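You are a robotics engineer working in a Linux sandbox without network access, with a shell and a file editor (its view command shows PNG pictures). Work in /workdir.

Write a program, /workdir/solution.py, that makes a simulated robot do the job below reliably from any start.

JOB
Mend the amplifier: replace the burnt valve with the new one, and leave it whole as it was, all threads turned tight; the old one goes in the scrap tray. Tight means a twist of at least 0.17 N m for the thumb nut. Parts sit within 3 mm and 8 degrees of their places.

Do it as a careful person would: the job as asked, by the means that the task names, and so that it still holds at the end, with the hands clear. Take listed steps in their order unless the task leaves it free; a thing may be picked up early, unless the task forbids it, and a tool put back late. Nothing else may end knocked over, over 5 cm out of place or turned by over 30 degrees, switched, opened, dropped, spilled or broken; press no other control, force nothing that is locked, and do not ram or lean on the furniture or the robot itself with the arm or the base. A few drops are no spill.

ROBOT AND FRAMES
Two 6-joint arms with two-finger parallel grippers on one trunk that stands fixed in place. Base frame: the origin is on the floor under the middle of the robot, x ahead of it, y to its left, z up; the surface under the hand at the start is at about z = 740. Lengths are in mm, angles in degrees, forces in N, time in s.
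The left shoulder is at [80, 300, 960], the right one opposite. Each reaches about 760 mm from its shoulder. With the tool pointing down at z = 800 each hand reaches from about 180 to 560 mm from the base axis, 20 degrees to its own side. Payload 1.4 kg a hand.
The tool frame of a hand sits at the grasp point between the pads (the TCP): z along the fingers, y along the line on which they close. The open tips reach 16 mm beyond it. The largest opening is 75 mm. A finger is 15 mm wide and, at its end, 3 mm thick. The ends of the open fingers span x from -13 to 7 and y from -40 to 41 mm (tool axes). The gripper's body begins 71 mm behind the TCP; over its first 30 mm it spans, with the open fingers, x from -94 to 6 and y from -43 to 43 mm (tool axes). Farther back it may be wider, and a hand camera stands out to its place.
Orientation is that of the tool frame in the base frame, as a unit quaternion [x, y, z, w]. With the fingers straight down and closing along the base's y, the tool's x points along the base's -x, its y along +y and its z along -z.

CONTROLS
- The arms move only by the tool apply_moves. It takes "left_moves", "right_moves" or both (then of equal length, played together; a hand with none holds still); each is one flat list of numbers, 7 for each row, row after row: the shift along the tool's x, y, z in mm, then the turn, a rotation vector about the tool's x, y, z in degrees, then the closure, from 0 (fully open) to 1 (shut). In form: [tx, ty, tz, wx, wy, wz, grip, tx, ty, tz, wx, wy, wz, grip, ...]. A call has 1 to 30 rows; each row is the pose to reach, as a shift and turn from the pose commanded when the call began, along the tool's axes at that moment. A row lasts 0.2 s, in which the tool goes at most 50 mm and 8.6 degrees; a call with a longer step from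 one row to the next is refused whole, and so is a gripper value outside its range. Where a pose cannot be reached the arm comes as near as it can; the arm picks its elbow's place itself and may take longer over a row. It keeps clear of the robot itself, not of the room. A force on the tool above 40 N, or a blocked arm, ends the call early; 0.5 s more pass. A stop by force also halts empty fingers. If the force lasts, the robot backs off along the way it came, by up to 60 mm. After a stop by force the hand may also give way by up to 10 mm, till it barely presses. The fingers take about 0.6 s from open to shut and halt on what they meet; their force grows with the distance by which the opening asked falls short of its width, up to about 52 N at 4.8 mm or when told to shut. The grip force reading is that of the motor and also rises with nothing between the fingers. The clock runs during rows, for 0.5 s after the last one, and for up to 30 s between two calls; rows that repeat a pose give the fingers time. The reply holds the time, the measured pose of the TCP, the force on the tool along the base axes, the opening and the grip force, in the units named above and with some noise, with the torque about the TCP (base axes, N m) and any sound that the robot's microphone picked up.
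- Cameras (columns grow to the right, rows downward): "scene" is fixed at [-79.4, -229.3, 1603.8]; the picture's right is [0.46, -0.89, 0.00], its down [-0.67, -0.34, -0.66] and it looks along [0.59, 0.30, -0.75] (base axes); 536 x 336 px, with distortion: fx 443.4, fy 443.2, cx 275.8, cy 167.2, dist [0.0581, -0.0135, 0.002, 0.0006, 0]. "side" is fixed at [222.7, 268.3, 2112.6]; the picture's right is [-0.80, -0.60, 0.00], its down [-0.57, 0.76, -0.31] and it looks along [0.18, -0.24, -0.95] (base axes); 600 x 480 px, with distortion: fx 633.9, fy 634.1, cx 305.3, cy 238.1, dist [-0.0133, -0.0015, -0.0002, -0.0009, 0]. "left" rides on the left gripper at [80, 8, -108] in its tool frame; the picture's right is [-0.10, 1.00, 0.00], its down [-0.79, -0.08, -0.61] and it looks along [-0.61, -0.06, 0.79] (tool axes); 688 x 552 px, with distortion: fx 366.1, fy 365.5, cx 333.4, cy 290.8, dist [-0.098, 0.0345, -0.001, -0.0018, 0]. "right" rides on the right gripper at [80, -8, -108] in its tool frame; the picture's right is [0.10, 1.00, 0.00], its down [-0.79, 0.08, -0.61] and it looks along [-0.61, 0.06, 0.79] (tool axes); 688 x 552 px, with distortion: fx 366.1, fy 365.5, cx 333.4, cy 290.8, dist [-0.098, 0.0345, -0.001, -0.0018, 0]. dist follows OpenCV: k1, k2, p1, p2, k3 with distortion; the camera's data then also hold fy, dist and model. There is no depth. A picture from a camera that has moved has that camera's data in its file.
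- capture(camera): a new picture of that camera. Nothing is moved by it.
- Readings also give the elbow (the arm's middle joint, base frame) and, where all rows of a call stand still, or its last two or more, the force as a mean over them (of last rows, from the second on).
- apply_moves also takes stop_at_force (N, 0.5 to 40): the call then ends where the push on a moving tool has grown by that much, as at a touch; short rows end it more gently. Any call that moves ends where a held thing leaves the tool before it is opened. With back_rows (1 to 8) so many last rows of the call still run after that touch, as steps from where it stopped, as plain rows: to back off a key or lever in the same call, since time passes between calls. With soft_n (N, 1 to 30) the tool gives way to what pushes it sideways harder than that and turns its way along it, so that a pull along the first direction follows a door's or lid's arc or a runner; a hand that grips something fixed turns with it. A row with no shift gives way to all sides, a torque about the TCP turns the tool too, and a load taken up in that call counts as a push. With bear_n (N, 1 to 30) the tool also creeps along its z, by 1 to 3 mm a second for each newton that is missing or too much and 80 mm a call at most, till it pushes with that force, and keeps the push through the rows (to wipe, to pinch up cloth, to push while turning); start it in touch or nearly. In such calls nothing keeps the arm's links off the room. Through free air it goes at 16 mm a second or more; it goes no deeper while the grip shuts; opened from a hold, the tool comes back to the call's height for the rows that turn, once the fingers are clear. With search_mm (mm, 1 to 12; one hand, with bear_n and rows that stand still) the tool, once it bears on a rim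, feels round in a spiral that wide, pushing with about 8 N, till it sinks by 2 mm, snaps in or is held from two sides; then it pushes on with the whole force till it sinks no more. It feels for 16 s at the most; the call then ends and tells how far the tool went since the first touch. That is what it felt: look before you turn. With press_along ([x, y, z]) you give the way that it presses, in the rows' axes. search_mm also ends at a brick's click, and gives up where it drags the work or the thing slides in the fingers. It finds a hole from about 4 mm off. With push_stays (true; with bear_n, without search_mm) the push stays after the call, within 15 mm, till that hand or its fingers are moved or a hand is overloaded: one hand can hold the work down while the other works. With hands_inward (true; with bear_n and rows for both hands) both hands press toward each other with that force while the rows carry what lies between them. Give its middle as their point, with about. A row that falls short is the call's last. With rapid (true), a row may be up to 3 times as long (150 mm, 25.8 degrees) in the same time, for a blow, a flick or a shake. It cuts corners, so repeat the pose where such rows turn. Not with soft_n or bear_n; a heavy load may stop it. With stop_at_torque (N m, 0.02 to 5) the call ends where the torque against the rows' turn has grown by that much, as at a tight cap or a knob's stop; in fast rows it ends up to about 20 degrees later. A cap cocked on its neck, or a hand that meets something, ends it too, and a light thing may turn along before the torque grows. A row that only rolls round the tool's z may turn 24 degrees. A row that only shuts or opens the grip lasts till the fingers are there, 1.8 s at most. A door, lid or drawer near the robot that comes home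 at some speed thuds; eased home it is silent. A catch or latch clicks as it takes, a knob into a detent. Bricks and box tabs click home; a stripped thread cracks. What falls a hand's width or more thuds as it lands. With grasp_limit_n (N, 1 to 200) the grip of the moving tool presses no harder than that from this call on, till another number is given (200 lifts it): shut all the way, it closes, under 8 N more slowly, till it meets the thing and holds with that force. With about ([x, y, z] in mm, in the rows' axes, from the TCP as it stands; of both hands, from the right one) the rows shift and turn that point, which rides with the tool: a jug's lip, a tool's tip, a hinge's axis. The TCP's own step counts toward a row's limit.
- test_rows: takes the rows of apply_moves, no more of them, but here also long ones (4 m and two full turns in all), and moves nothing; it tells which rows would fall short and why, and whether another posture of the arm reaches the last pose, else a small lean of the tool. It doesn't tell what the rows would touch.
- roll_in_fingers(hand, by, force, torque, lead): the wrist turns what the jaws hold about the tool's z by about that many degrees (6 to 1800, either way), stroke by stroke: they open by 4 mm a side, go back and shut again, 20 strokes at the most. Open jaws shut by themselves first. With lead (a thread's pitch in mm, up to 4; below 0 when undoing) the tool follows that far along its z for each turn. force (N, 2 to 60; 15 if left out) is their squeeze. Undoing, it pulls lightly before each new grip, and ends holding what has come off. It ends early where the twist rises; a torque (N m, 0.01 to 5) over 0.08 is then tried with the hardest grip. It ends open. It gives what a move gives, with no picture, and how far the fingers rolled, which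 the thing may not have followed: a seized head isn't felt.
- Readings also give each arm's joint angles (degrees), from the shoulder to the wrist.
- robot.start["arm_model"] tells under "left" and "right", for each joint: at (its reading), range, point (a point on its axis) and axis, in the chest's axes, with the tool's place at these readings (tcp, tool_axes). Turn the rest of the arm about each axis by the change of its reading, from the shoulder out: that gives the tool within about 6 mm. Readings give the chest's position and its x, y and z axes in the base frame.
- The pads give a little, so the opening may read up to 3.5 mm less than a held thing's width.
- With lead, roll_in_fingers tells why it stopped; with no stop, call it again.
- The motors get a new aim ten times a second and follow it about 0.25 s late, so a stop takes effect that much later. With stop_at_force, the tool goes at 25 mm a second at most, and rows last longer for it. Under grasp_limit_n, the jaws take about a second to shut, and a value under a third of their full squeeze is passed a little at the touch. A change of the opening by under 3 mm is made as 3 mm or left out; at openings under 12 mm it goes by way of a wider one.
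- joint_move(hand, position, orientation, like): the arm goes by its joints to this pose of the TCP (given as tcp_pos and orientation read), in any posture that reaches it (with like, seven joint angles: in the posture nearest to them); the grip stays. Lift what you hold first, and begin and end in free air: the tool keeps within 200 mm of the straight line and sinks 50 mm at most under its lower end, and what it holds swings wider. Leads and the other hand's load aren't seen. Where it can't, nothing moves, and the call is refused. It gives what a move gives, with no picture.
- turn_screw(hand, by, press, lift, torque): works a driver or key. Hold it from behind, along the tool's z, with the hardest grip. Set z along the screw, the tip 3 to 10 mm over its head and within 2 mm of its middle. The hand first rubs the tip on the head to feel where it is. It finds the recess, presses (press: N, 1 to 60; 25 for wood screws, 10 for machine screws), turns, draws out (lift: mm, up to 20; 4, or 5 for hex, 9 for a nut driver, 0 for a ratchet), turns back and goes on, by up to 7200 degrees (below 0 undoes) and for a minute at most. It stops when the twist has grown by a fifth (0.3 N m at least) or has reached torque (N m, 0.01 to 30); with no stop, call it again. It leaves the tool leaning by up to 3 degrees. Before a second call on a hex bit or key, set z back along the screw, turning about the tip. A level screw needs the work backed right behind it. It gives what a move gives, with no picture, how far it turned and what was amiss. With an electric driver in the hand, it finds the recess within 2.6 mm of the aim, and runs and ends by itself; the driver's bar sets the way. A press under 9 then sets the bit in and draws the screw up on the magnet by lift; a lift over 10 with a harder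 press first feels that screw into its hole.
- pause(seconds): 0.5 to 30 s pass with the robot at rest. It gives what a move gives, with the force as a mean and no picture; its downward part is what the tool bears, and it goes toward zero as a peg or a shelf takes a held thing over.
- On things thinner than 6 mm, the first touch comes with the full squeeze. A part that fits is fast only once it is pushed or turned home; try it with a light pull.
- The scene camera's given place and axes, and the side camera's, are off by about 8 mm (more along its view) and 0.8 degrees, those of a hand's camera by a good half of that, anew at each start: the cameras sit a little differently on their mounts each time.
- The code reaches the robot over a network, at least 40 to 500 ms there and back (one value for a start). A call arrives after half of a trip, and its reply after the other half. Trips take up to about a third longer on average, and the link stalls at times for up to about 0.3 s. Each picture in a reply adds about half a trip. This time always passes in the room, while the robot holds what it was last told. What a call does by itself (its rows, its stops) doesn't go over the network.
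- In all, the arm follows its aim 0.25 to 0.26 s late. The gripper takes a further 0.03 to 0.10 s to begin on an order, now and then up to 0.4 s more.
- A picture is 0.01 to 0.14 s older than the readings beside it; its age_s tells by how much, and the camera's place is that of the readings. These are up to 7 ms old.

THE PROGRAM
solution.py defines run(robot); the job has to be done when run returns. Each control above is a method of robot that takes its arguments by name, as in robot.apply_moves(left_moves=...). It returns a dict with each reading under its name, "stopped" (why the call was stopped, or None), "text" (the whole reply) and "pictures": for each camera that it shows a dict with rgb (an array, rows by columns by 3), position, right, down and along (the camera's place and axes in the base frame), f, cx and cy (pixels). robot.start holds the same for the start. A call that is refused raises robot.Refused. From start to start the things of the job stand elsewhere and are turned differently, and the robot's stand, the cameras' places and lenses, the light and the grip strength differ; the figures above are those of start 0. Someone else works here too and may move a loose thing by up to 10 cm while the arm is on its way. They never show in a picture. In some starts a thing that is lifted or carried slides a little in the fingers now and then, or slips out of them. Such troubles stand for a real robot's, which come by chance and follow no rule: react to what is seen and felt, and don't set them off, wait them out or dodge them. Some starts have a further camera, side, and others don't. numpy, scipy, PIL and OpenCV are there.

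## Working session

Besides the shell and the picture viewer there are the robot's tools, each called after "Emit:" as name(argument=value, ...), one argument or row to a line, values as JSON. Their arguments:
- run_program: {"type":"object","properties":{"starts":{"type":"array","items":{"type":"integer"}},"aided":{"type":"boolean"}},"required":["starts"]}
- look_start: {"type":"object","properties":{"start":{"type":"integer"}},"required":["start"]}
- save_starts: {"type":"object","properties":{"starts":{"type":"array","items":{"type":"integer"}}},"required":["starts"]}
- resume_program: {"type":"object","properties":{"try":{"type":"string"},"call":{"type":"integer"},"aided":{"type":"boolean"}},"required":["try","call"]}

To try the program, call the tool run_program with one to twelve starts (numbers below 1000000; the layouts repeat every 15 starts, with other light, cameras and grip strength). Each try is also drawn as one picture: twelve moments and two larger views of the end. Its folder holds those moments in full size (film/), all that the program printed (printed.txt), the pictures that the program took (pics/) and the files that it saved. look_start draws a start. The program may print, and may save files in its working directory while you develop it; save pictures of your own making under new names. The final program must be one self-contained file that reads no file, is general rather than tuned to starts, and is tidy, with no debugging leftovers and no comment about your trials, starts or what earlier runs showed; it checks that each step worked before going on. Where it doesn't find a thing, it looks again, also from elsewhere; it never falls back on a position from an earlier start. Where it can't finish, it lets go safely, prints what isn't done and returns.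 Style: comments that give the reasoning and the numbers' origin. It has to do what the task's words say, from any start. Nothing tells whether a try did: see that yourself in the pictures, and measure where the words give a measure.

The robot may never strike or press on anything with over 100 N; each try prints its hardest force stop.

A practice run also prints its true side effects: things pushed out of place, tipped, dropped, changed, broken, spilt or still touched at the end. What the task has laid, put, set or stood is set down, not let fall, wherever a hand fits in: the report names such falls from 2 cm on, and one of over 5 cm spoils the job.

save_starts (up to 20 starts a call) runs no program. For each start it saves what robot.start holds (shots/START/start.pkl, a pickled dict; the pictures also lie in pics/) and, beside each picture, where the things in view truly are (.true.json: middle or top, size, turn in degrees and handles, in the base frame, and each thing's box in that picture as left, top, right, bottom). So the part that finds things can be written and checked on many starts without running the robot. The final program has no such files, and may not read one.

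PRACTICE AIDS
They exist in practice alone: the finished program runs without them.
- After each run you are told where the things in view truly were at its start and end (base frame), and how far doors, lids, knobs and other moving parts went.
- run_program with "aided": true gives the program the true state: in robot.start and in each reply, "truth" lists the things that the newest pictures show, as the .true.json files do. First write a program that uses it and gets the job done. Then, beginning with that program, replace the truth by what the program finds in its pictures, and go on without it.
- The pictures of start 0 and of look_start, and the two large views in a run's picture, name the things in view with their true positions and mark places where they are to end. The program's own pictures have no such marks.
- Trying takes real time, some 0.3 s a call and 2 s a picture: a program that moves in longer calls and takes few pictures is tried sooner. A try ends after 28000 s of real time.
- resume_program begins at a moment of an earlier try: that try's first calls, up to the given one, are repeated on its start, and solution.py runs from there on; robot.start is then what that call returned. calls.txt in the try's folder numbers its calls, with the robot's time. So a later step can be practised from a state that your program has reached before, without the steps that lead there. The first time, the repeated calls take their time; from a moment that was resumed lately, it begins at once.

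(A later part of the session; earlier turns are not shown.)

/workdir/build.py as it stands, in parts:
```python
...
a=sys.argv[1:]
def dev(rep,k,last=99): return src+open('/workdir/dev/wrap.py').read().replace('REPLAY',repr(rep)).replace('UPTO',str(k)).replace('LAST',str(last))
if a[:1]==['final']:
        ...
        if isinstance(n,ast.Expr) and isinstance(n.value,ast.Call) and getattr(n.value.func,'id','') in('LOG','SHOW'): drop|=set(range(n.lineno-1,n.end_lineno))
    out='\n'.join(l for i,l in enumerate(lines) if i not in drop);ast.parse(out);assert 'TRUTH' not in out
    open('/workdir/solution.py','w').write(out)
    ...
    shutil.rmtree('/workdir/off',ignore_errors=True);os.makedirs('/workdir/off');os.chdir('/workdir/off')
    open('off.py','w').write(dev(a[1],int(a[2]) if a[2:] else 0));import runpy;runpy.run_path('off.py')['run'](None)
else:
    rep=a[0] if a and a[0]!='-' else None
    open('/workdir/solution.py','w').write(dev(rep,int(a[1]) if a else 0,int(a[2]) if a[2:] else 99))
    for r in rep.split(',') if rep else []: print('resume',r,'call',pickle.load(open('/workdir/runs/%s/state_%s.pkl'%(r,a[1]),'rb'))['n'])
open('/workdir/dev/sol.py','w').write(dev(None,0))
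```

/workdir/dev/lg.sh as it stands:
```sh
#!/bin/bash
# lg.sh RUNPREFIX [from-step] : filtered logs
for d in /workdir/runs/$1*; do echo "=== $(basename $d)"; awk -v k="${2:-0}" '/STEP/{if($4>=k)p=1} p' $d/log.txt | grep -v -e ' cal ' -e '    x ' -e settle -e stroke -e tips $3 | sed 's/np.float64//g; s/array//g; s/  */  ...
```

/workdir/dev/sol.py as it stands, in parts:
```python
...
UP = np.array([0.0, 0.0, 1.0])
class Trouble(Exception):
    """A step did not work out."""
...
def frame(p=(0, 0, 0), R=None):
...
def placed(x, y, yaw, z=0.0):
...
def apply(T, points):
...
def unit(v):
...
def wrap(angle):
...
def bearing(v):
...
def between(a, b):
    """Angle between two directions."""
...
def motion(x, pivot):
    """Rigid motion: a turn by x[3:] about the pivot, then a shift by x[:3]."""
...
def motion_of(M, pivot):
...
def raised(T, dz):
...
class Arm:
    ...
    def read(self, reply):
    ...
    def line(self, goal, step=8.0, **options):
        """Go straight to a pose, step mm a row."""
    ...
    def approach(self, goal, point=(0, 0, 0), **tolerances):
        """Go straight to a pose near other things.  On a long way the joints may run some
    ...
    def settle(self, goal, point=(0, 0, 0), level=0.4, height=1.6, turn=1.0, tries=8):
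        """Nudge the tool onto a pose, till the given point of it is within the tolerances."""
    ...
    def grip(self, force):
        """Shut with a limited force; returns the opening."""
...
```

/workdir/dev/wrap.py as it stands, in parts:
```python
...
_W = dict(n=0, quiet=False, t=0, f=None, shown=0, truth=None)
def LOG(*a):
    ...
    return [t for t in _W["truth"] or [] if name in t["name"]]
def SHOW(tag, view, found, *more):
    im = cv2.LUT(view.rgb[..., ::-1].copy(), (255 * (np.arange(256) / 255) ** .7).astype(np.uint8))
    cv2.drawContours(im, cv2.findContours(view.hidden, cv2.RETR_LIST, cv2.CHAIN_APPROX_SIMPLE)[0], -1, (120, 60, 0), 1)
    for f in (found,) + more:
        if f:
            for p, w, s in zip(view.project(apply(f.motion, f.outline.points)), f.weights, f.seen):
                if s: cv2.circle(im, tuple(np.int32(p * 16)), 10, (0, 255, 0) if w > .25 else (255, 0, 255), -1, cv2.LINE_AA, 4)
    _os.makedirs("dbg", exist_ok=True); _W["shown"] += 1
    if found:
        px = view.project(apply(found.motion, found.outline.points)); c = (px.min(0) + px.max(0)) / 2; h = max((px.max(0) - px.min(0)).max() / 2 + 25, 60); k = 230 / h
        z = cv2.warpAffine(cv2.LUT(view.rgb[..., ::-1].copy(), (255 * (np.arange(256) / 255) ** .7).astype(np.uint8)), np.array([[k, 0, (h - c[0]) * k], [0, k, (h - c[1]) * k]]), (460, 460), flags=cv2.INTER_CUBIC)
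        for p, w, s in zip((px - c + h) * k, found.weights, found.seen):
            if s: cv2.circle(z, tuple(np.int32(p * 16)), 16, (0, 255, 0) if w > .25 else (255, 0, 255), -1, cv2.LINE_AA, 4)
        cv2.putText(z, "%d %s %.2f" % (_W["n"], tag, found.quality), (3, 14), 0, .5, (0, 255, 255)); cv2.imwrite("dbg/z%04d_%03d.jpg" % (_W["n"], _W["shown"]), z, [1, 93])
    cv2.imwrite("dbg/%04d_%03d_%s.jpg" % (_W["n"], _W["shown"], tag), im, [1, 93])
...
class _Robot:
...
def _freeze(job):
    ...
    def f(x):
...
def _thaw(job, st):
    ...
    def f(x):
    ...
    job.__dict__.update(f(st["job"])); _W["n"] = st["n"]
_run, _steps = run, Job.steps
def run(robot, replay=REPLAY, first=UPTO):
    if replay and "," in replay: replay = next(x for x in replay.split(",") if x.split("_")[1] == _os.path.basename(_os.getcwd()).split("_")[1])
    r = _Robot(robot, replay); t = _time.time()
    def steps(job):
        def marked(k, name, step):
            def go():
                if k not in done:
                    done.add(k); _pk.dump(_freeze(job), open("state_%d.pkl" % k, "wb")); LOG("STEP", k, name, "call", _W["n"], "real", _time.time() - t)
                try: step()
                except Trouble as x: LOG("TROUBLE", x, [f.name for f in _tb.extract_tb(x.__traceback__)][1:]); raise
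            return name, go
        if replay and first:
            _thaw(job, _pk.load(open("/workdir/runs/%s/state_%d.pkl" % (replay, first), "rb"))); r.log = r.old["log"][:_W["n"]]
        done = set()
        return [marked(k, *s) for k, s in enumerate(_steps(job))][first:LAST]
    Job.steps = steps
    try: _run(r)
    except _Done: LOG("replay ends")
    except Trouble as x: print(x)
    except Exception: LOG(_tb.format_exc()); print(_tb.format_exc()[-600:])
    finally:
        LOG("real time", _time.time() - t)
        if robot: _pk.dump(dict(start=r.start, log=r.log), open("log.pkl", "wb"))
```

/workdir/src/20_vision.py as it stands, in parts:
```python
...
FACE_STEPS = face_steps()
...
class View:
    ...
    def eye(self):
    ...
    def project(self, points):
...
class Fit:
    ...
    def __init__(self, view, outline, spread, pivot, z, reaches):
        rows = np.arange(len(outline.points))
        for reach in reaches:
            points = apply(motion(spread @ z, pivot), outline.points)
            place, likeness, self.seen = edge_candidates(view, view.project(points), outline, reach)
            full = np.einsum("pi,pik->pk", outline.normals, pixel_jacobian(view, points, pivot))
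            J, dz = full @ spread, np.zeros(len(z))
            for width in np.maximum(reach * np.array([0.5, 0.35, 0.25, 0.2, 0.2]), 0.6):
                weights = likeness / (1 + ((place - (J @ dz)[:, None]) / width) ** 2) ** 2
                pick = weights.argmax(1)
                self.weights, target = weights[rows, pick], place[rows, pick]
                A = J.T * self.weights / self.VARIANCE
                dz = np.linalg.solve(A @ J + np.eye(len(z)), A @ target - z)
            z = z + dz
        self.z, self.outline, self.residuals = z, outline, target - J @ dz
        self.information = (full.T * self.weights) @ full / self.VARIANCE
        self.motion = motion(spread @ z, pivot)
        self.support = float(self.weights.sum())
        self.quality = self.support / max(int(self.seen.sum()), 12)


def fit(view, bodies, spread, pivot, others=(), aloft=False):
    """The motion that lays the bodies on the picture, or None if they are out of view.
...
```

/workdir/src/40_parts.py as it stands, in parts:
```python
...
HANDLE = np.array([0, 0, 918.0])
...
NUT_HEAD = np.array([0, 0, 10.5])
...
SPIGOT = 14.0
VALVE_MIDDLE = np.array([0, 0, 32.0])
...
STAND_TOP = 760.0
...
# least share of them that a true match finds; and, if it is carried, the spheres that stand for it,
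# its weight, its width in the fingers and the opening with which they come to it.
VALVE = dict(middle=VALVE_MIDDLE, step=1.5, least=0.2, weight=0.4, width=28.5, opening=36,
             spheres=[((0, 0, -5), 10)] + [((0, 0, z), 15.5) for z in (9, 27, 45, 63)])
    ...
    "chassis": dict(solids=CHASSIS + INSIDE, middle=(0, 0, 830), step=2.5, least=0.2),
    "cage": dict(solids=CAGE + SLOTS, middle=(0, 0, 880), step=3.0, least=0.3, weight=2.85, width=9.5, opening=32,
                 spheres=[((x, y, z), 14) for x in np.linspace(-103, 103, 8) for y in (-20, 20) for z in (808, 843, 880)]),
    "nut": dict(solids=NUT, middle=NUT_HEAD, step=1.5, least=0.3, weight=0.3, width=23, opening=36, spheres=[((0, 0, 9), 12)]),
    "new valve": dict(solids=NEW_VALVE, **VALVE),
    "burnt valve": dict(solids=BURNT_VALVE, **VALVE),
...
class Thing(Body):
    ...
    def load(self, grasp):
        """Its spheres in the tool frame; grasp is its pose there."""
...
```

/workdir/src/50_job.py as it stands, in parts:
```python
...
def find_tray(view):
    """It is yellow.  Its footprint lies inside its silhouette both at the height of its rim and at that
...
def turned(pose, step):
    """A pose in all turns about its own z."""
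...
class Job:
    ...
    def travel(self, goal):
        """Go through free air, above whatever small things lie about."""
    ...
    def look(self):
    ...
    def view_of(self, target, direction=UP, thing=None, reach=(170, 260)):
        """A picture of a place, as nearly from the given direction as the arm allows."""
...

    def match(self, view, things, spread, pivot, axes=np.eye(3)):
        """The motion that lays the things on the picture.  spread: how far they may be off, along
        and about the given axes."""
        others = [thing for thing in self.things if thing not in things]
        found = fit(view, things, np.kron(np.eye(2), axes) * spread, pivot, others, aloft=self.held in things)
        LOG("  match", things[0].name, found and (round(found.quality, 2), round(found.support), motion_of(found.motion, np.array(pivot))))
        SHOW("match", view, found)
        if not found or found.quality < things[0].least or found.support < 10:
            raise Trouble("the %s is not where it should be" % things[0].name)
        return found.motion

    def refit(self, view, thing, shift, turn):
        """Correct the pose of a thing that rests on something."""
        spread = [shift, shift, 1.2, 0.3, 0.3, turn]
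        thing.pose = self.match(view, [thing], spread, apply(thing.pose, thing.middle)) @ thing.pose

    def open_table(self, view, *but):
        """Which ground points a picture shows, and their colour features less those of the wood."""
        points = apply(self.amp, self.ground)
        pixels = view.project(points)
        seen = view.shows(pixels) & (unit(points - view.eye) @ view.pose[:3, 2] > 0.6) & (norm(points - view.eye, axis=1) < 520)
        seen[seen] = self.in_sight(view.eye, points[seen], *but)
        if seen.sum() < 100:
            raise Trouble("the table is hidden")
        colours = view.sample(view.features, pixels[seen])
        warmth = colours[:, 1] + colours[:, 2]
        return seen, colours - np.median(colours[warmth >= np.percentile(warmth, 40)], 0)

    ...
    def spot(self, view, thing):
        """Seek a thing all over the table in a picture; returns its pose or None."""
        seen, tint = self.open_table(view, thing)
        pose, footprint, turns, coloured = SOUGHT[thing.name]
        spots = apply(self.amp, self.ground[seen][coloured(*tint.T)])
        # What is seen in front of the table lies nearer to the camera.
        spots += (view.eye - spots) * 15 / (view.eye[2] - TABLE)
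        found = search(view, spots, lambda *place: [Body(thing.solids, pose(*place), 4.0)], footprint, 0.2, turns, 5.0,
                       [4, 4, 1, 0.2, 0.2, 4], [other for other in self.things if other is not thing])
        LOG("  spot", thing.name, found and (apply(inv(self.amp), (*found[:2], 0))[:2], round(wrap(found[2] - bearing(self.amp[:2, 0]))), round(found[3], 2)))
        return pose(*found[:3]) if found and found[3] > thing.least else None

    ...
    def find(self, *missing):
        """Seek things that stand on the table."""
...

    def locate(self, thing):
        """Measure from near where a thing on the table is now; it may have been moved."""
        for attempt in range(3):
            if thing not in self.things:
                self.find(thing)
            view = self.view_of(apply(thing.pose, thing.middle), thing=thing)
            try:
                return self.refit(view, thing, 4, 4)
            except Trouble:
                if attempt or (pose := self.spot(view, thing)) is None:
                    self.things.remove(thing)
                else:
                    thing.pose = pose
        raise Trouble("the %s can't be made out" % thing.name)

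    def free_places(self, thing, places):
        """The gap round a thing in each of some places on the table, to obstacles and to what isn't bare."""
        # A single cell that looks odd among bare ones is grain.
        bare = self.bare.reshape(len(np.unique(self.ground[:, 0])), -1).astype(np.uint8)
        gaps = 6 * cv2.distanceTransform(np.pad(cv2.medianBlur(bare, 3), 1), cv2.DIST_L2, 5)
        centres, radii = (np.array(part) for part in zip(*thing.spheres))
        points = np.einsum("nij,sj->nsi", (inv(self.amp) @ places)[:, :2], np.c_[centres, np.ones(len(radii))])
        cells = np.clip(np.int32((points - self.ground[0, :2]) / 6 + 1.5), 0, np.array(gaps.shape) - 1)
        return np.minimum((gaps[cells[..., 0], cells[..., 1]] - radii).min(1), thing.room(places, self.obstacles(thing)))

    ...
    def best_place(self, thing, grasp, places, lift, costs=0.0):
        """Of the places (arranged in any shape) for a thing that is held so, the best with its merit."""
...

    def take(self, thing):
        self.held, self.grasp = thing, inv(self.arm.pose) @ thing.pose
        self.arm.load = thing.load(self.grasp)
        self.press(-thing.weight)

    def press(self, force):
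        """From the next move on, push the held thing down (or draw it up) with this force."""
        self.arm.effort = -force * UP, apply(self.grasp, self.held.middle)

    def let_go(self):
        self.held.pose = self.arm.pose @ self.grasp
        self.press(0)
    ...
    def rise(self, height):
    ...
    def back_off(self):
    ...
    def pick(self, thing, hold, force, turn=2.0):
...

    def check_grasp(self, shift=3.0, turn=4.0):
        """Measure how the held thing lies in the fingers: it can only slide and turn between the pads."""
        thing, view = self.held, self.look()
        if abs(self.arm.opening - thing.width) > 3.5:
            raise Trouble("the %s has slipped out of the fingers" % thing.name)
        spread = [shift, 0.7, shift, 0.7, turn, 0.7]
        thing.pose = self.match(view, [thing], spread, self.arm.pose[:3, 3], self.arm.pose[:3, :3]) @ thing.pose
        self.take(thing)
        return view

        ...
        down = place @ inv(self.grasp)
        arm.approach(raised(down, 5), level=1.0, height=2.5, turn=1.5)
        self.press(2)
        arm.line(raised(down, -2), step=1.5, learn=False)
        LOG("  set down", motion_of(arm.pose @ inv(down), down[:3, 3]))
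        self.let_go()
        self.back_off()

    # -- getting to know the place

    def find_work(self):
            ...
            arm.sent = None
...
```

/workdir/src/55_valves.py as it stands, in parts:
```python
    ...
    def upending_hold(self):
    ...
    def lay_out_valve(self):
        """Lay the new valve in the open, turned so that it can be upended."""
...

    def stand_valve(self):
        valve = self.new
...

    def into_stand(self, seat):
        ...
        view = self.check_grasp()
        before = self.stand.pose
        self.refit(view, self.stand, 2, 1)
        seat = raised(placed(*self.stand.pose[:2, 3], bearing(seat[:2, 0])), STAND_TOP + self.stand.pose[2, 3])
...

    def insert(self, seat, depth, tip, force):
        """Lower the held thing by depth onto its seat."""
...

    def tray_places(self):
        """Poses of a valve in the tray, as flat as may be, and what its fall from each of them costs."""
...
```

```bash
cd /workdir
python - <<'E'
p='src/50_job.py';s=open(p).read()
a=s.index('    def match(self');b=s.index('    def open_table')
s=s[:a]+'''    def match(self, view, things, spread, pivot, axes=np.eye(3)):
        """The fit of the things to a picture.  spread: how far they may be off, along and about the axes."""
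        others = [thing for thing in self.things if thing not in things]
        found = fit(view, things, np.kron(np.eye(2), axes) * spread, pivot, others, aloft=self.held in things)
        LOG("  match", things[0].name, found and (round(found.quality, 2), round(found.support), motion_of(found.motion, np.array(pivot)), round(found.shift, 1)))
        SHOW("match", view, found)
        if not found or found.quality < things[0].least or found.support < 10:
            raise Trouble("the %s is not where it should be" % things[0].name)
        return found

    def refit(self, view, thing, shift, turn):
        """Correct the pose of a thing that rests on something."""
        spread = [shift, shift, 0.8, 0.2, 0.2, turn]
        thing.pose = self.match(view, [thing], spread, apply(thing.pose, thing.middle)).motion @ thing.pose

'''+s[b:]
s=s.replace('''        seen, tint = self.open_table(view, thing)
        pose,''','''        if thing.name == "tray":
            return find_tray(view)
        seen, tint = self.open_table(view, thing)
        pose,''')
a=s.index('    def locate(self');b=s.index('    def free_places')
s=s[:a]+'''    def locate(self, thing):
        """Measure from near where a thing on the table is now; it may have been moved."""
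        for _ in range(3):
            if thing not in self.things:
                self.find(thing)
            view = self.view_of(apply(thing.pose, thing.middle), thing=thing, reach=(200, 280))
            if (pose := self.spot(view, thing)) is None:
                self.things.remove(thing)
                continue
            moved, thing.pose = norm(apply(pose, thing.middle) - apply(thing.pose, thing.middle)), pose
            if moved < 25:
                return
        raise Trouble("the %s can't be made out" % thing.name)

'''+s[b:]
a=s.index('    def take(self');b=s.index('    def press(self')
s=s[:a]+'''    def take(self, thing):
        """Note that a thing is in the fingers.  Its round part then lies midway between the pads."""
        grasp = inv(self.arm.pose) @ thing.pose
        point, axis = apply(grasp, thing.axle[0]), grasp[:3, :3] @ thing.axle[1]
        point = point - axis * (point @ axis)
        square = np.degrees(np.cross(axis, unit(axis * (1, 0, 1))))
        self.held, self.grasp = thing, motion(np.r_[0, -point[1], 0, square], point) @ grasp
        self.arm.load = thing.load(self.grasp)
        self.press(-thing.weight)

'''+s[b:]
a=s.index('    def check_grasp(self');b=s.index('    # -- getting to know')
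s=s[:a]+'''    def check_grasp(self):
        """See that the held thing lies in the fingers as it did.  It can only slide and turn between
        the pads.  One picture tells depth poorly, so a change counts only if it shows plainly."""
        thing, view, pose = self.held, self.look(), self.arm.pose
        if abs(self.arm.opening - thing.width) > 3.5:
            raise Trouble("the %s has slipped out of the fingers" % thing.name)
        found = self.match(view, [thing], [3, 0.7, 3, 0.7, 4, 0.7], pose[:3, 3], pose[:3, :3])
        LOG("  truth", TRUE(self, thing))
        if found.shift > 5:
            thing.pose = found.motion @ thing.pose
            self.take(thing)
        return view

    def lower(self, place, force):
        """Bring the held thing down from just above a place; returns by how much it stays higher."""
        arm, goal = self.arm, place @ inv(self.grasp)
        self.press(force)
        arm.line(raised(goal, -2), step=1.5, learn=False)
        LOG("  lower", motion_of(arm.pose @ inv(goal), place[:3, 3]), arm.reply[arm.hand + "_contact_force"], TRUE(self, self.held))
        return (arm.pose @ self.grasp - place)[2, 3]

    def set_down(self, place):
        """Put the held thing on something flat."""
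        self.travel(raised(place, 30) @ inv(self.grasp))
        self.check_grasp()
        self.arm.approach(raised(place, 5) @ inv(self.grasp), level=1.0, height=2.5, turn=1.5)
        if self.lower(place, 2) > 2:
            self.lower(place, 5)
        self.let_go()
        self.back_off()

    def insert(self, seat, depth, tip, force):
        """Slide the held thing down by depth onto its seat."""
        self.arm.approach(raised(seat, depth + 4) @ inv(self.grasp), apply(self.grasp, tip), level=0.4, height=2)
        LOG("  above", TRUE(self, self.held))
        if self.lower(seat, force) > depth / 2:
            raise Trouble("the %s doesn't go in" % self.held.name)

'''+s[b:]
open(p,'w').write(s)

p='src/20_vision.py';s=open(p).read()
s=s.replace('''        self.support = float''','''        moved = view.project(apply(self.motion, outline.points)) - view.project(outline.points)
        self.shift = float(np.sqrt(np.mean((moved * outline.normals).sum(1) ** 2)))    # of the edges, in pixels
        self.support = float''')
open(p,'w').write(s)

p='src/40_parts.py';s=open(p).read()
s=s.replace("width=28.5, opening=36,","width=28.5, opening=36, axle=(VALVE_MIDDLE, UP),")
s=s.replace("width=9.5, opening=32,","width=9.5, opening=32,\n                 axle=(HANDLE, (1, 0, 0)),")
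s=s.replace("width=23, opening=36,","width=23, opening=36,\n                axle=(NUT_HEAD, UP),")
s=s.replace("its weight, its width in the fingers and the opening with which they come to it.","its weight, its width in the fingers, the opening with which they come to it and the axis of the\n# round part that they grip.")
open(p,'w').write(s)

p='src/55_valves.py';s=open(p).read()
a=s.index('    def insert(self');b=s.index('    def tray_places')
s=s[:a]+s[b:]
s=s.replace("        before = self.stand.pose\n","")
open(p,'w').write(s)

p='dev/wrap.py';s=open(p).read()
s=s.replace('''def SHOW(''','''def TRUE(job, thing):
    """truth minus belief of a thing's centre, and both tilts"""
    name, centre = {"cage": ("valve cage", (0, 0, 860)), "nut": ("thumb nut", (0, 0, 7))}.get(thing.name, (thing.name, (0, 0, 32)))
    pose = job.arm.pose @ job.grasp if job.held is thing else thing.pose
    ts = [t for t in _W["truth"] or [] if name in t["name"] and "centre" in t]
    if not ts: return None
    t = min(ts, key=lambda t: norm(t["centre"] - apply(pose, centre)))
    return t["centre"], (t["centre"] - apply(pose, centre)).round(1), "tilt", t.get("tilt"), round(between(pose[:3, 2], UP), 1), "yaw", t["yaw"], round(bearing(pose[:2, 0]), 1)
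def SHOW(''')
s=s.replace('''    except Trouble as x: print(x)
''','''    except Trouble as x: print(x)
''')
open(p,'w').write(s)
E
sed -i "s/assert 'TRUTH' not in out/assert 'TRUTH' not in out and 'TRUE(' not in out/" build.py
grep -n "Trouble" dev/wrap.py; python build.py 017_start0,017_start3 3
```

```text
93:                except Trouble as x: LOG("TROUBLE", x, [f.name for f in _tb.extract_tb(x.__traceback__)][1:]); raise
102:    except Trouble as x: print(x)
resume 017_start0 call 28
resume 017_start3 call 29
```

Emit:
resume_program(
  try="017_start0",
  call=28,
  aided=true,
)

```text
start 0: the program ran to its end; ended at 161 s after 57 calls; force stops 0; side effects: amp v2 is still touched; picture: runs/018_start0/film.png
truly, at the start (base frame, mm): valve cage middle [425.0, -170.0, 860.0], turned -135.0 degrees; preamp valve middle [467.0, -128.0, 821.0], turned -135.0 degrees; new valve middle [414.0, -79.0, 755.0], turned 144.0 degrees; rectifier valve middle [383.0, -213.0, 826.0], turned -135.0 degrees; thumb nut middle [496.0, -99.0, 897.0], turned -135.0 degrees; thumb nut middle [354.0, -242.0, 897.0], turned -135.0 degrees; burnt valve middle [425.0, -170.0, 831.0], turned -135.0 degrees; amp scrap top [660.0, -9.0, 744.0], turned 168.0 degrees; amplifier chassis middle [448.0, -193.0, 822.0], turned -135.0 degrees; amplifier tone knob middle [352.0, -180.0, 775.0], turned to -135.0 degrees (shut -135.0, open 135.0); red bar magnet middle [319.0, -401.0, 752.0], turned -135.0 degrees; blue bar magnet middle [349.0, -431.0, 752.0], turned -135.0 degrees; brass base plate middle [270.0, -352.0, 760.0], turned -135.0 degrees; amplifier volume knob middle [386.0, -146.0, 775.0], turned to -135.0 degrees (shut -135.0, open 135.0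); bass pickup cover middle [395.0, -482.0, 750.0], turned -135.0 degrees; cream bobbin middle [163.0, -441.0, 746.0], turned -135.0 degrees
truly, at the end (base frame, mm): valve cage middle [425.0, -170.0, 860.0], turned -135.0 degrees; preamp valve middle [467.0, -128.0, 821.0], turned -135.0 degrees; new valve middle [535.0, -28.0, 803.0], turned 141.0 degrees; rectifier valve middle [383.0, -213.0, 826.0], turned -135.0 degrees; thumb nut middle [496.0, -99.0, 897.0], turned -135.0 degrees; thumb nut middle [354.0, -242.0, 897.0], turned -135.0 degrees; burnt valve middle [425.0, -170.0, 831.0], turned -135.0 degrees; amp scrap top [660.0, -9.0, 744.0], turned 168.0 degrees; scrap tray middle [660.0, -9.0, 753.0], turned 168.0 degrees; amplifier chassis middle [448.0, -193.0, 822.0], turned -135.0 degrees; amplifier volume knob middle [386.0, -146.0, 775.0], turned to -135.0 degrees (shut -135.0, open 135.0); amplifier tone knob middle [352.0, -180.0, 775.0], turned to -135.0 degrees (shut -135.0, open 135.0); leaflet middle [709.0, -285.0, 873.0], turned -124.0 degrees; brass base plate middle [270.0, -352.0, 760.0], turned -135.0 degrees; red bar magnet middle [319.0, -401.0, 752.0], turned -135.0 degrees
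truly, parts that move: amplifier tone knob turns from -135 (shut) to 135 (open) degrees: -135 at the start, -135 to -135 on the way, -135 at the end; amplifier volume knob turns from -135 (shut) to 135 (open) degrees: -135 at the start, -135 to -135 on the way, -135 at the end
the new valve doesn't go in
```

Emit:
resume_program(
  try="017_start3",
  call=29,
  aided=true,
)

```text
start 3: the program ran to its end; ended at 116 s after 26 calls; force stops 0; side effects: amp v2 is still touched; picture: runs/019_start3/film.png
truly, at the start (base frame, mm): valve cage middle [471.0, 130.0, 860.0], turned -90.0 degrees; preamp valve middle [471.0, 190.0, 821.0], turned -90.0 degrees; new valve middle [363.0, 336.0, 755.0], turned -65.0 degrees; rectifier valve middle [471.0, 70.0, 826.0], turned -90.0 degrees; thumb nut middle [471.0, 231.0, 897.0], turned -90.0 degrees; thumb nut middle [471.0, 29.0, 897.0], turned -90.0 degrees; burnt valve middle [471.0, 130.0, 831.0], turned -90.0 degrees; amp scrap top [587.0, 348.0, 744.0], turned -104.0 degrees; black bobbin middle [477.0, -364.0, 746.0], turned -90.0 degrees; cream bobbin middle [477.0, -246.0, 746.0], turned -90.0 degrees; amplifier volume knob middle [426.0, 120.0, 775.0], turned to -135.0 degrees (shut -135.0, open 135.0); amplifier chassis middle [503.0, 130.0, 822.0], turned -90.0 degrees; scrap tray middle [587.0, 348.0, 753.0], turned -104.0 degrees; brass base plate middle [490.0, -108.0, 760.0], turned -90.0 degrees; amplifier tone knob middle [426.0, 72.0, 775.0], turned to -135.0 degrees (shut -135.0, open 135.0); red bar magnet middle [559.0, -108.0, 752.0], turned -90.0 degrees
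truly, at the end (base frame, mm): valve cage middle [471.0, 130.0, 860.0], turned -90.0 degrees; preamp valve middle [471.0, 190.0, 821.0], turned -90.0 degrees; new valve middle [449.0, 308.0, 803.0], turned 147.0 degrees; rectifier valve middle [471.0, 70.0, 826.0], turned -90.0 degrees; thumb nut middle [471.0, 231.0, 897.0], turned -90.0 degrees; thumb nut middle [471.0, 29.0, 897.0], turned -90.0 degrees; burnt valve middle [471.0, 130.0, 831.0], turned -90.0 degrees; amp scrap top [587.0, 348.0, 744.0], turned -104.0 degrees; scrap tray middle [587.0, 348.0, 753.0], turned -104.0 degrees; amplifier chassis middle [503.0, 130.0, 822.0], turned -90.0 degrees; amplifier volume knob middle [426.0, 120.0, 775.0], turned to -135.0 degrees (shut -135.0, open 135.0); amplifier tone knob middle [426.0, 72.0, 775.0], turned to -135.0 degrees (shut -135.0, open 135.0); cream bobbin middle [477.0, -246.0, 746.0], turned -90.0 degrees; black bobbin middle [477.0, -364.0, 746.0], turned -90.0 degrees; brass base plate middle [490.0, -108.0, 760.0], turned -90.0 degrees; red bar magnet middle [559.0, -108.0, 752.0], turned -90.0 degrees
truly, parts that move: amplifier volume knob turns from -135 (shut) to 135 (open) degrees: -135 at the start, -135 to -135 on the way, -135 at the end; amplifier tone knob turns from -135 (shut) to 135 (open) degrees: -135 at the start, -135 to -135 on the way, -135 at the end
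the new valve doesn't go in
```

```bash
cd /workdir && W=230 dev/lg.sh 018 3;  W=230 dev/lg.sh 019 3
```

```text
=== 018_start0
[28 0s] STEP 3 stand call 28 real 0.04
[30 71s] spot new valve (([-57.26, -74.36]), 0, (0.43))
[30 71s] hold new valve -9.0 False
[30 71s] hold new valve 0.58 (([-13.31, -4.33, 32. ]), ([ 0.95, 0.31, -0. ]))
[33 76s] match new valve (0.25, 63, ([ 0.58, -0.3 , 0.04, -0.01, 0.01, 1. ]), 1.3)
[42 90s] grip new valve 28.0
[44 91s] match new valve (0.35, 45, ([ 0.17, 0.87, 0.76, -0.75, 0.78, -0.52]), 1.4)
[44 91s] truth ([412.0, -80.0, 780.0], ([ 9.6, -0. , -0.2]), 'tilt', 91, 90.9, 'yaw', 142.0, 48.7)
[47 96s] match new valve (0.4, 50, ([-0.3 , 0.46, 2.44, 1.22, 1.44, 0.02]), 1.5)
[47 96s] truth ([369.0, 27.0, 785.0], ([ 9.9, 0.1, -0.9]), 'tilt', 92, 91.3, 'yaw', -159.0, 45.1)
[51 104s] lower [-1.59 -1.41 -0.32 -0.32 0.43 0.1 ] [-0.8, -0.8, 5.8] ([367.0, 26.0, 755.0], ([ 9.9, 1. , -0. ]), 'tilt', 92, 91.3, 'yaw', -156.0, 45.0)
[56 110s] spot new valve (([ -94.71, -181.95]), -84, (0.41))
[56 110s] hold new valve 0.84 (([-8.1 , 0. , 55.57]), ([ 0.91, 0. , -0.42]))
[59 118s] match new valve (0.29, 77, ([ 0.74, -0.14, -0.13, 0. , 0.01, -0.24]), 1.2)
[70 134s] grip new valve 27.6
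[72 136s] match new valve (0.35, 71, ([-1.14, 0.37, 2.66, 0.28, 0.43, -0.12]), 2.3)
[72 136s] truth ([365.0, 23.0, 782.0], ([11.1, 0.1, 0.3]), 'tilt', 92, 91.5, 'yaw', -138.0, -56.9)
[75 143s] match new valve (0.38, 64, ([ 1.01, -1.04, 0.17, 0.17, 0.68, -0.09]), 1.5)
[75 143s] truth ([537.0, -24.0, 817.0], ([ 7.4, 2.3, -1.6]), 'tilt', 1, 0.2, 'yaw', 141.0, -27.7)
[75 143s] match stand (0.37, 31, ([-1.33, -2.75, 1.31, -0.05, -0.05, -0.33]), 6.1)
[84 156s] above ([537.0, -26.0, 814.0], ([ 7.8, 2.6, -1.3]), 'tilt', 1, 0.4, 'yaw', 140.0, -27.9)
[85 161s] lower [-1.5 -1.36 8.98 -1.04 0.21 0.48] [-3.5, -0.5, 8.8] ([535.0, -28.0, 803.0], ([7.5, 2.3, 0.7]), 'tilt', 2, 1.1, 'yaw', 141.0, -27.2)
[85 161s] TROUBLE the new valve doesn't go in ['stand_valve', 'into_stand', 'insert']
[85 161s] real time 34.61
=== 019_start3
[29 0s] STEP 3 stand call 29 real 0.04
[32 72s] spot new valve (([-205.95, -108.97]), 107, (0.4))
[32 72s] hold new valve 0.5 (([-8.1 , 0. , 43.57]), ([ 0.91, 0. , -0.42]))
[36 80s] match new valve (0.35, 94, ([-1.82, -0.12, 0.05, 0. , -0. , -0.49]), 2.7)
[39 87s] grip new valve 27.8
[41 89s] match new valve (0.55, 99, ([ 0.66, -0.18, 1.28, -0.02, -0.08, 0.1 ]), 1.4)
[41 89s] truth ([362.0, 336.0, 782.0], ([ 8.1, 6. , -0.3]), 'tilt', 92, 91.8, 'yaw', -63.0, -166.3)
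[44 95s] match new valve (0.42, 75, ([-0.47, 0.6 , 0.53, 0.05, -0.01, 0.01]), 1.0)
[44 95s] truth ([448.0, 310.0, 821.0], ([7.5, 7. , 1.7]), 'tilt', 1, 0.4, 'yaw', 148.0, -44.7)
[44 95s] match stand (0.67, 116, ([-0.19, 0.56, -1.45, 0.03, 0.14, 0.03]), 4.2)
[54 112s] above ([446.0, 311.0, 810.0], ([6.8, 7.6, 1.4]), 'tilt', 1, 0.1, 'yaw', 147.0, -45.3)
[55 116s] lower [ 3.44 -3.72 9.19 -1.22 -1.32 -0.71] [-3.1, 2.4, 10.3] ([448.0, 308.0, 803.0], ([6.2, 7.5, 3.3]), 'tilt', 1, 1.8, 'yaw', 147.0, -45.5)
[55 116s] TROUBLE the new valve doesn't go in ['stand_valve', 'into_stand', 'insert']
[55 116s] real time 19.84
```

```bash
cd /workdir && python - <<'E'
p='dev/wrap.py';s=open(p).read()
a=s.index('_run, _steps = run, Job.steps')
s=s[:a]+'''_run, _steps, _look = run, Job.steps, Job.look
def _save(job, tag):
    _pk.dump(dict(_freeze(job), k=_W["k"]), open("state_%s.pkl" % tag, "wb"))
def _marked_look(job):
    if "k" in _W: _save(job, "c%d" % _W["n"])
    return _look(job)
Job.look = _marked_look
def run(robot, replay=REPLAY, first=UPTO):
    if replay and "," in replay:
        i = [x.split("_")[1] for x in replay.split(",")].index(_os.path.basename(_os.getcwd()).split("_")[1])
        replay, first = replay.split(",")[i], (str(first).split(",") * 20)[i]
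    r = _Robot(robot, replay); t = _time.time()
    def steps(job):
        def marked(k, name, step):
            def go():
                _W["k"] = k
                if k not in done:
                    done.add(k); _save(job, k); LOG("STEP", k, name, "call", _W["n"], "real", _time.time() - t)
                try: step()
                except Trouble as x: LOG("TROUBLE", x, [f.name for f in _tb.extract_tb(x.__traceback__)][1:]); raise
            return name, go
        begin = 0
        if replay and str(first) != "0":
            st = _pk.load(open("/workdir/runs/%s/state_%s.pkl" % (replay, first), "rb"))
            _thaw(job, st); r.log = r.old["log"][:_W["n"]]; begin = st["k"] if "k" in st else int(first)
            _W["truth"] = r.log[-1]["r"].get("truth")
        done = set()
        return [marked(k, *s) for k, s in enumerate(_steps(job))][begin:LAST]
    Job.steps = steps
    try: _run(r)
    except _Done: LOG("replay ends")
    except Trouble as x: print(x)
    except Exception: LOG(_tb.format_exc()); print(_tb.format_exc()[-600:])
    finally:
        LOG("real time", _time.time() - t)
        if robot: _pk.dump(dict(start=r.start, log=r.log), open("log.pkl", "wb"))
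'''
s=s.replace('''    ts = [t for t in _W["truth"] or [] if name in t["name"] and "centre" in t]''','''    ts = [t for t in _W["truth"] or [] if name in t["name"] and "centre" in t]''')
open(p,'w').write(s)
s=open('build.py').read()
s=s.replace("def dev(rep,k,last=99): return src+open('/workdir/dev/wrap.py').read()","def dev(rep,k,last=99): return src+(open('/workdir/dev/exp.py').read() if os.environ.get('EXP') else '')+open('/workdir/dev/wrap.py').read()")
s=s.replace(".replace('UPTO',str(k))",".replace('UPTO',repr(k))").replace("int(a[2]) if a[2:] else 0","a[2] if a[2:] else 0").replace("int(a[1]) if a else 0","a[1] if a else 0")
s=s.replace("for r in rep.split(',') if rep else []: print('resume',r,'call',pickle.load(open('/workdir/runs/%s/state_%s.pkl'%(r,a[1]),'rb'))['n'])","for r,k in zip(rep.split(','),a[1].split(',')*20) if rep else []: print('resume',r,'call',pickle.load(open('/workdir/runs/%s/state_%s.pkl'%(r,k),'rb'))['n'])")
open('build.py','w').write(s)

p='src/55_valves.py';s=open(p).read()
a=s.index('    def stand_valve');b=s.index('    def tray_places')
s=s[:a]+'''    def pick_lying_valve(self):
        for _ in range(3):
            self.locate(self.new)
            merit, hold = self.upending_hold()
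            if merit > 0.3:
                self.pick(self.new, hold, 30)
                self.rise(30)
                self.check_grasp()
                return
            self.lay_out_valve()
        raise Trouble("the new valve can't be upended")

    def stand_valve(self):
        if not self.held:
            self.pick_lying_valve()
        self.into_stand(self.best_place(self.new, self.grasp, turned(raised(self.stand.pose, STAND_TOP), 4), 25)[1])

    def into_stand(self, seat):
        self.travel(raised(seat, SPIGOT + 14) @ inv(self.grasp))
        self.refit(self.check_grasp(), self.stand, 2, 1)
        seat = raised(placed(*self.stand.pose[:2, 3], bearing(seat[:2, 0])), STAND_TOP + self.stand.pose[2, 3])
        self.insert(seat, 11, (0, 0, -SPIGOT), 2)
        self.let_go()
        self.back_off()

'''+s[b:]
open(p,'w').write(s)
E
cat > dev/exp.py <<'E'

def _scan(self, seat, entry, tip, force):
    arm = self.arm; point = apply(self.grasp, tip); self.look()
    for dy in np.arange(-2, 2.1, 1.0):
        row = []
        for dx in np.arange(-2, 2.1, 1.0):
            goal = frame((dx, dy, 0)) @ seat @ inv(self.grasp)
            where = lambda: apply(arm.pose, point) - apply(seat, tip)
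            n = _W["n"]
            arm.line(raised(goal, entry + 2.5), step=2, learn=False)
            arm.settle(raised(goal, entry + 2.5), point, level=0.35, height=1.2)
            a = where()
            arm.line(raised(goal, entry - 4), step=1.5, learn=False)
            LOG("peck", dx, dy, a, where(), _W["n"] - n, arm.reply[arm.hand + "_contact_force"], TRUE(self, self.held)[0])
            arm.line(raised(arm.pose, entry + 2.5 - where()[2]), step=2, learn=False)
    raise Trouble("scan done")
Job.insert = _scan
E
EXP=1 python build.py 017_start0,017_start3 3
```

```text
resume 017_start0 call 28
resume 017_start3 call 29
```

Emit:
resume_program(
  try="017_start0",
  call=28,
  aided=true,
)

```text
start 0: the program ran to its end; ended at 480 s after 281 calls; force stops 0; side effects: amp v2 is still touched; picture: runs/020_start0/film.png
truly, at the start (base frame, mm): valve cage middle [425.0, -170.0, 860.0], turned -135.0 degrees; preamp valve middle [467.0, -128.0, 821.0], turned -135.0 degrees; new valve middle [414.0, -79.0, 755.0], turned 144.0 degrees; rectifier valve middle [383.0, -213.0, 826.0], turned -135.0 degrees; thumb nut middle [496.0, -99.0, 897.0], turned -135.0 degrees; thumb nut middle [354.0, -242.0, 897.0], turned -135.0 degrees; burnt valve middle [425.0, -170.0, 831.0], turned -135.0 degrees; amp scrap top [660.0, -9.0, 744.0], turned 168.0 degrees; amplifier chassis middle [448.0, -193.0, 822.0], turned -135.0 degrees; amplifier tone knob middle [352.0, -180.0, 775.0], turned to -135.0 degrees (shut -135.0, open 135.0); red bar magnet middle [319.0, -401.0, 752.0], turned -135.0 degrees; blue bar magnet middle [349.0, -431.0, 752.0], turned -135.0 degrees; brass base plate middle [270.0, -352.0, 760.0], turned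 -135.0 degrees; amplifier volume knob middle [386.0, -146.0, 775.0], turned to -135.0 degrees (shut -135.0, open 135.0); bass pickup cover middle [395.0, -482.0, 750.0], turned -135.0 degrees; cream bobbin middle [163.0, -441.0, 746.0], turned -135.0 degrees
truly, at the end (base frame, mm): valve cage middle [425.0, -170.0, 860.0], turned -135.0 degrees; preamp valve middle [467.0, -128.0, 821.0], turned -135.0 degrees; new valve middle [540.0, -23.0, 803.0], turned 130.0 degrees; rectifier valve middle [383.0, -213.0, 826.0], turned -135.0 degrees; thumb nut middle [496.0, -99.0, 897.0], turned -135.0 degrees; thumb nut middle [354.0, -242.0, 897.0], turned -135.0 degrees; burnt valve middle [425.0, -170.0, 831.0], turned -135.0 degrees; amp scrap top [660.0, -9.0, 744.0], turned 168.0 degrees; scrap tray middle [660.0, -9.0, 753.0], turned 168.0 degrees; amplifier chassis middle [448.0, -193.0, 822.0], turned -135.0 degrees; amplifier tone knob middle [352.0, -180.0, 775.0], turned to -135.0 degrees (shut -135.0, open 135.0); leaflet middle [709.0, -285.0, 873.0], turned -124.0 degrees; brass base plate middle [270.0, -352.0, 760.0], turned -135.0 degrees; red bar magnet middle [319.0, -401.0, 752.0], turned -135.0 degrees
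truly, parts that move: amplifier tone knob turns from -135 (shut) to 135 (open) degrees: -135 at the start, -135 to -135 on the way, -135 at the end; amplifier volume knob turns from -135 (shut) to 135 (open) degrees: -135 at the start, -135 to -135 on the way, -135 at the end
scan done
```

Emit:
resume_program(
  try="017_start3",
  call=29,
  aided=true,
)

```text
start 3: the program ran to its end; ended at 457 s after 232 calls; force stops 0; side effects: amp v2 is still touched; picture: runs/021_start3/film.png
truly, at the start (base frame, mm): valve cage middle [471.0, 130.0, 860.0], turned -90.0 degrees; preamp valve middle [471.0, 190.0, 821.0], turned -90.0 degrees; new valve middle [363.0, 336.0, 755.0], turned -65.0 degrees; rectifier valve middle [471.0, 70.0, 826.0], turned -90.0 degrees; thumb nut middle [471.0, 231.0, 897.0], turned -90.0 degrees; thumb nut middle [471.0, 29.0, 897.0], turned -90.0 degrees; burnt valve middle [471.0, 130.0, 831.0], turned -90.0 degrees; amp scrap top [587.0, 348.0, 744.0], turned -104.0 degrees; black bobbin middle [477.0, -364.0, 746.0], turned -90.0 degrees; cream bobbin middle [477.0, -246.0, 746.0], turned -90.0 degrees; amplifier volume knob middle [426.0, 120.0, 775.0], turned to -135.0 degrees (shut -135.0, open 135.0); amplifier chassis middle [503.0, 130.0, 822.0], turned -90.0 degrees; scrap tray middle [587.0, 348.0, 753.0], turned -104.0 degrees; brass base plate middle [490.0, -108.0, 760.0], turned -90.0 degrees; amplifier tone knob middle [426.0, 72.0, 775.0], turned to -135.0 degrees (shut -135.0, open 135.0); red bar magnet middle [559.0, -108.0, 752.0], turned -90.0 degrees
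truly, at the end (base frame, mm): valve cage middle [471.0, 130.0, 860.0], turned -90.0 degrees; preamp valve middle [471.0, 190.0, 821.0], turned -90.0 degrees; new valve middle [455.0, 314.0, 807.0], turned 149.0 degrees; rectifier valve middle [471.0, 70.0, 826.0], turned -90.0 degrees; thumb nut middle [471.0, 231.0, 897.0], turned -90.0 degrees; thumb nut middle [471.0, 29.0, 897.0], turned -90.0 degrees; burnt valve middle [471.0, 130.0, 831.0], turned -90.0 degrees; amp scrap top [587.0, 348.0, 744.0], turned -104.0 degrees; scrap tray middle [587.0, 348.0, 753.0], turned -104.0 degrees; amplifier chassis middle [503.0, 130.0, 822.0], turned -90.0 degrees; amplifier volume knob middle [426.0, 120.0, 775.0], turned to -135.0 degrees (shut -135.0, open 135.0); amplifier tone knob middle [426.0, 72.0, 775.0], turned to -135.0 degrees (shut -135.0, open 135.0); cream bobbin middle [477.0, -246.0, 746.0], turned -90.0 degrees; black bobbin middle [477.0, -364.0, 746.0], turned -90.0 degrees; brass base plate middle [490.0, -108.0, 760.0], turned -90.0 degrees; red bar magnet middle [559.0, -108.0, 752.0], turned -90.0 degrees
truly, parts that move: amplifier volume knob turns from -135 (shut) to 135 (open) degrees: -135 at the start, -135 to -135 on the way, -135 at the end; amplifier tone knob turns from -135 (shut) to 135 (open) degrees: -135 at the start, -135 to -135 on the way, -135 at the end
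scan done
```

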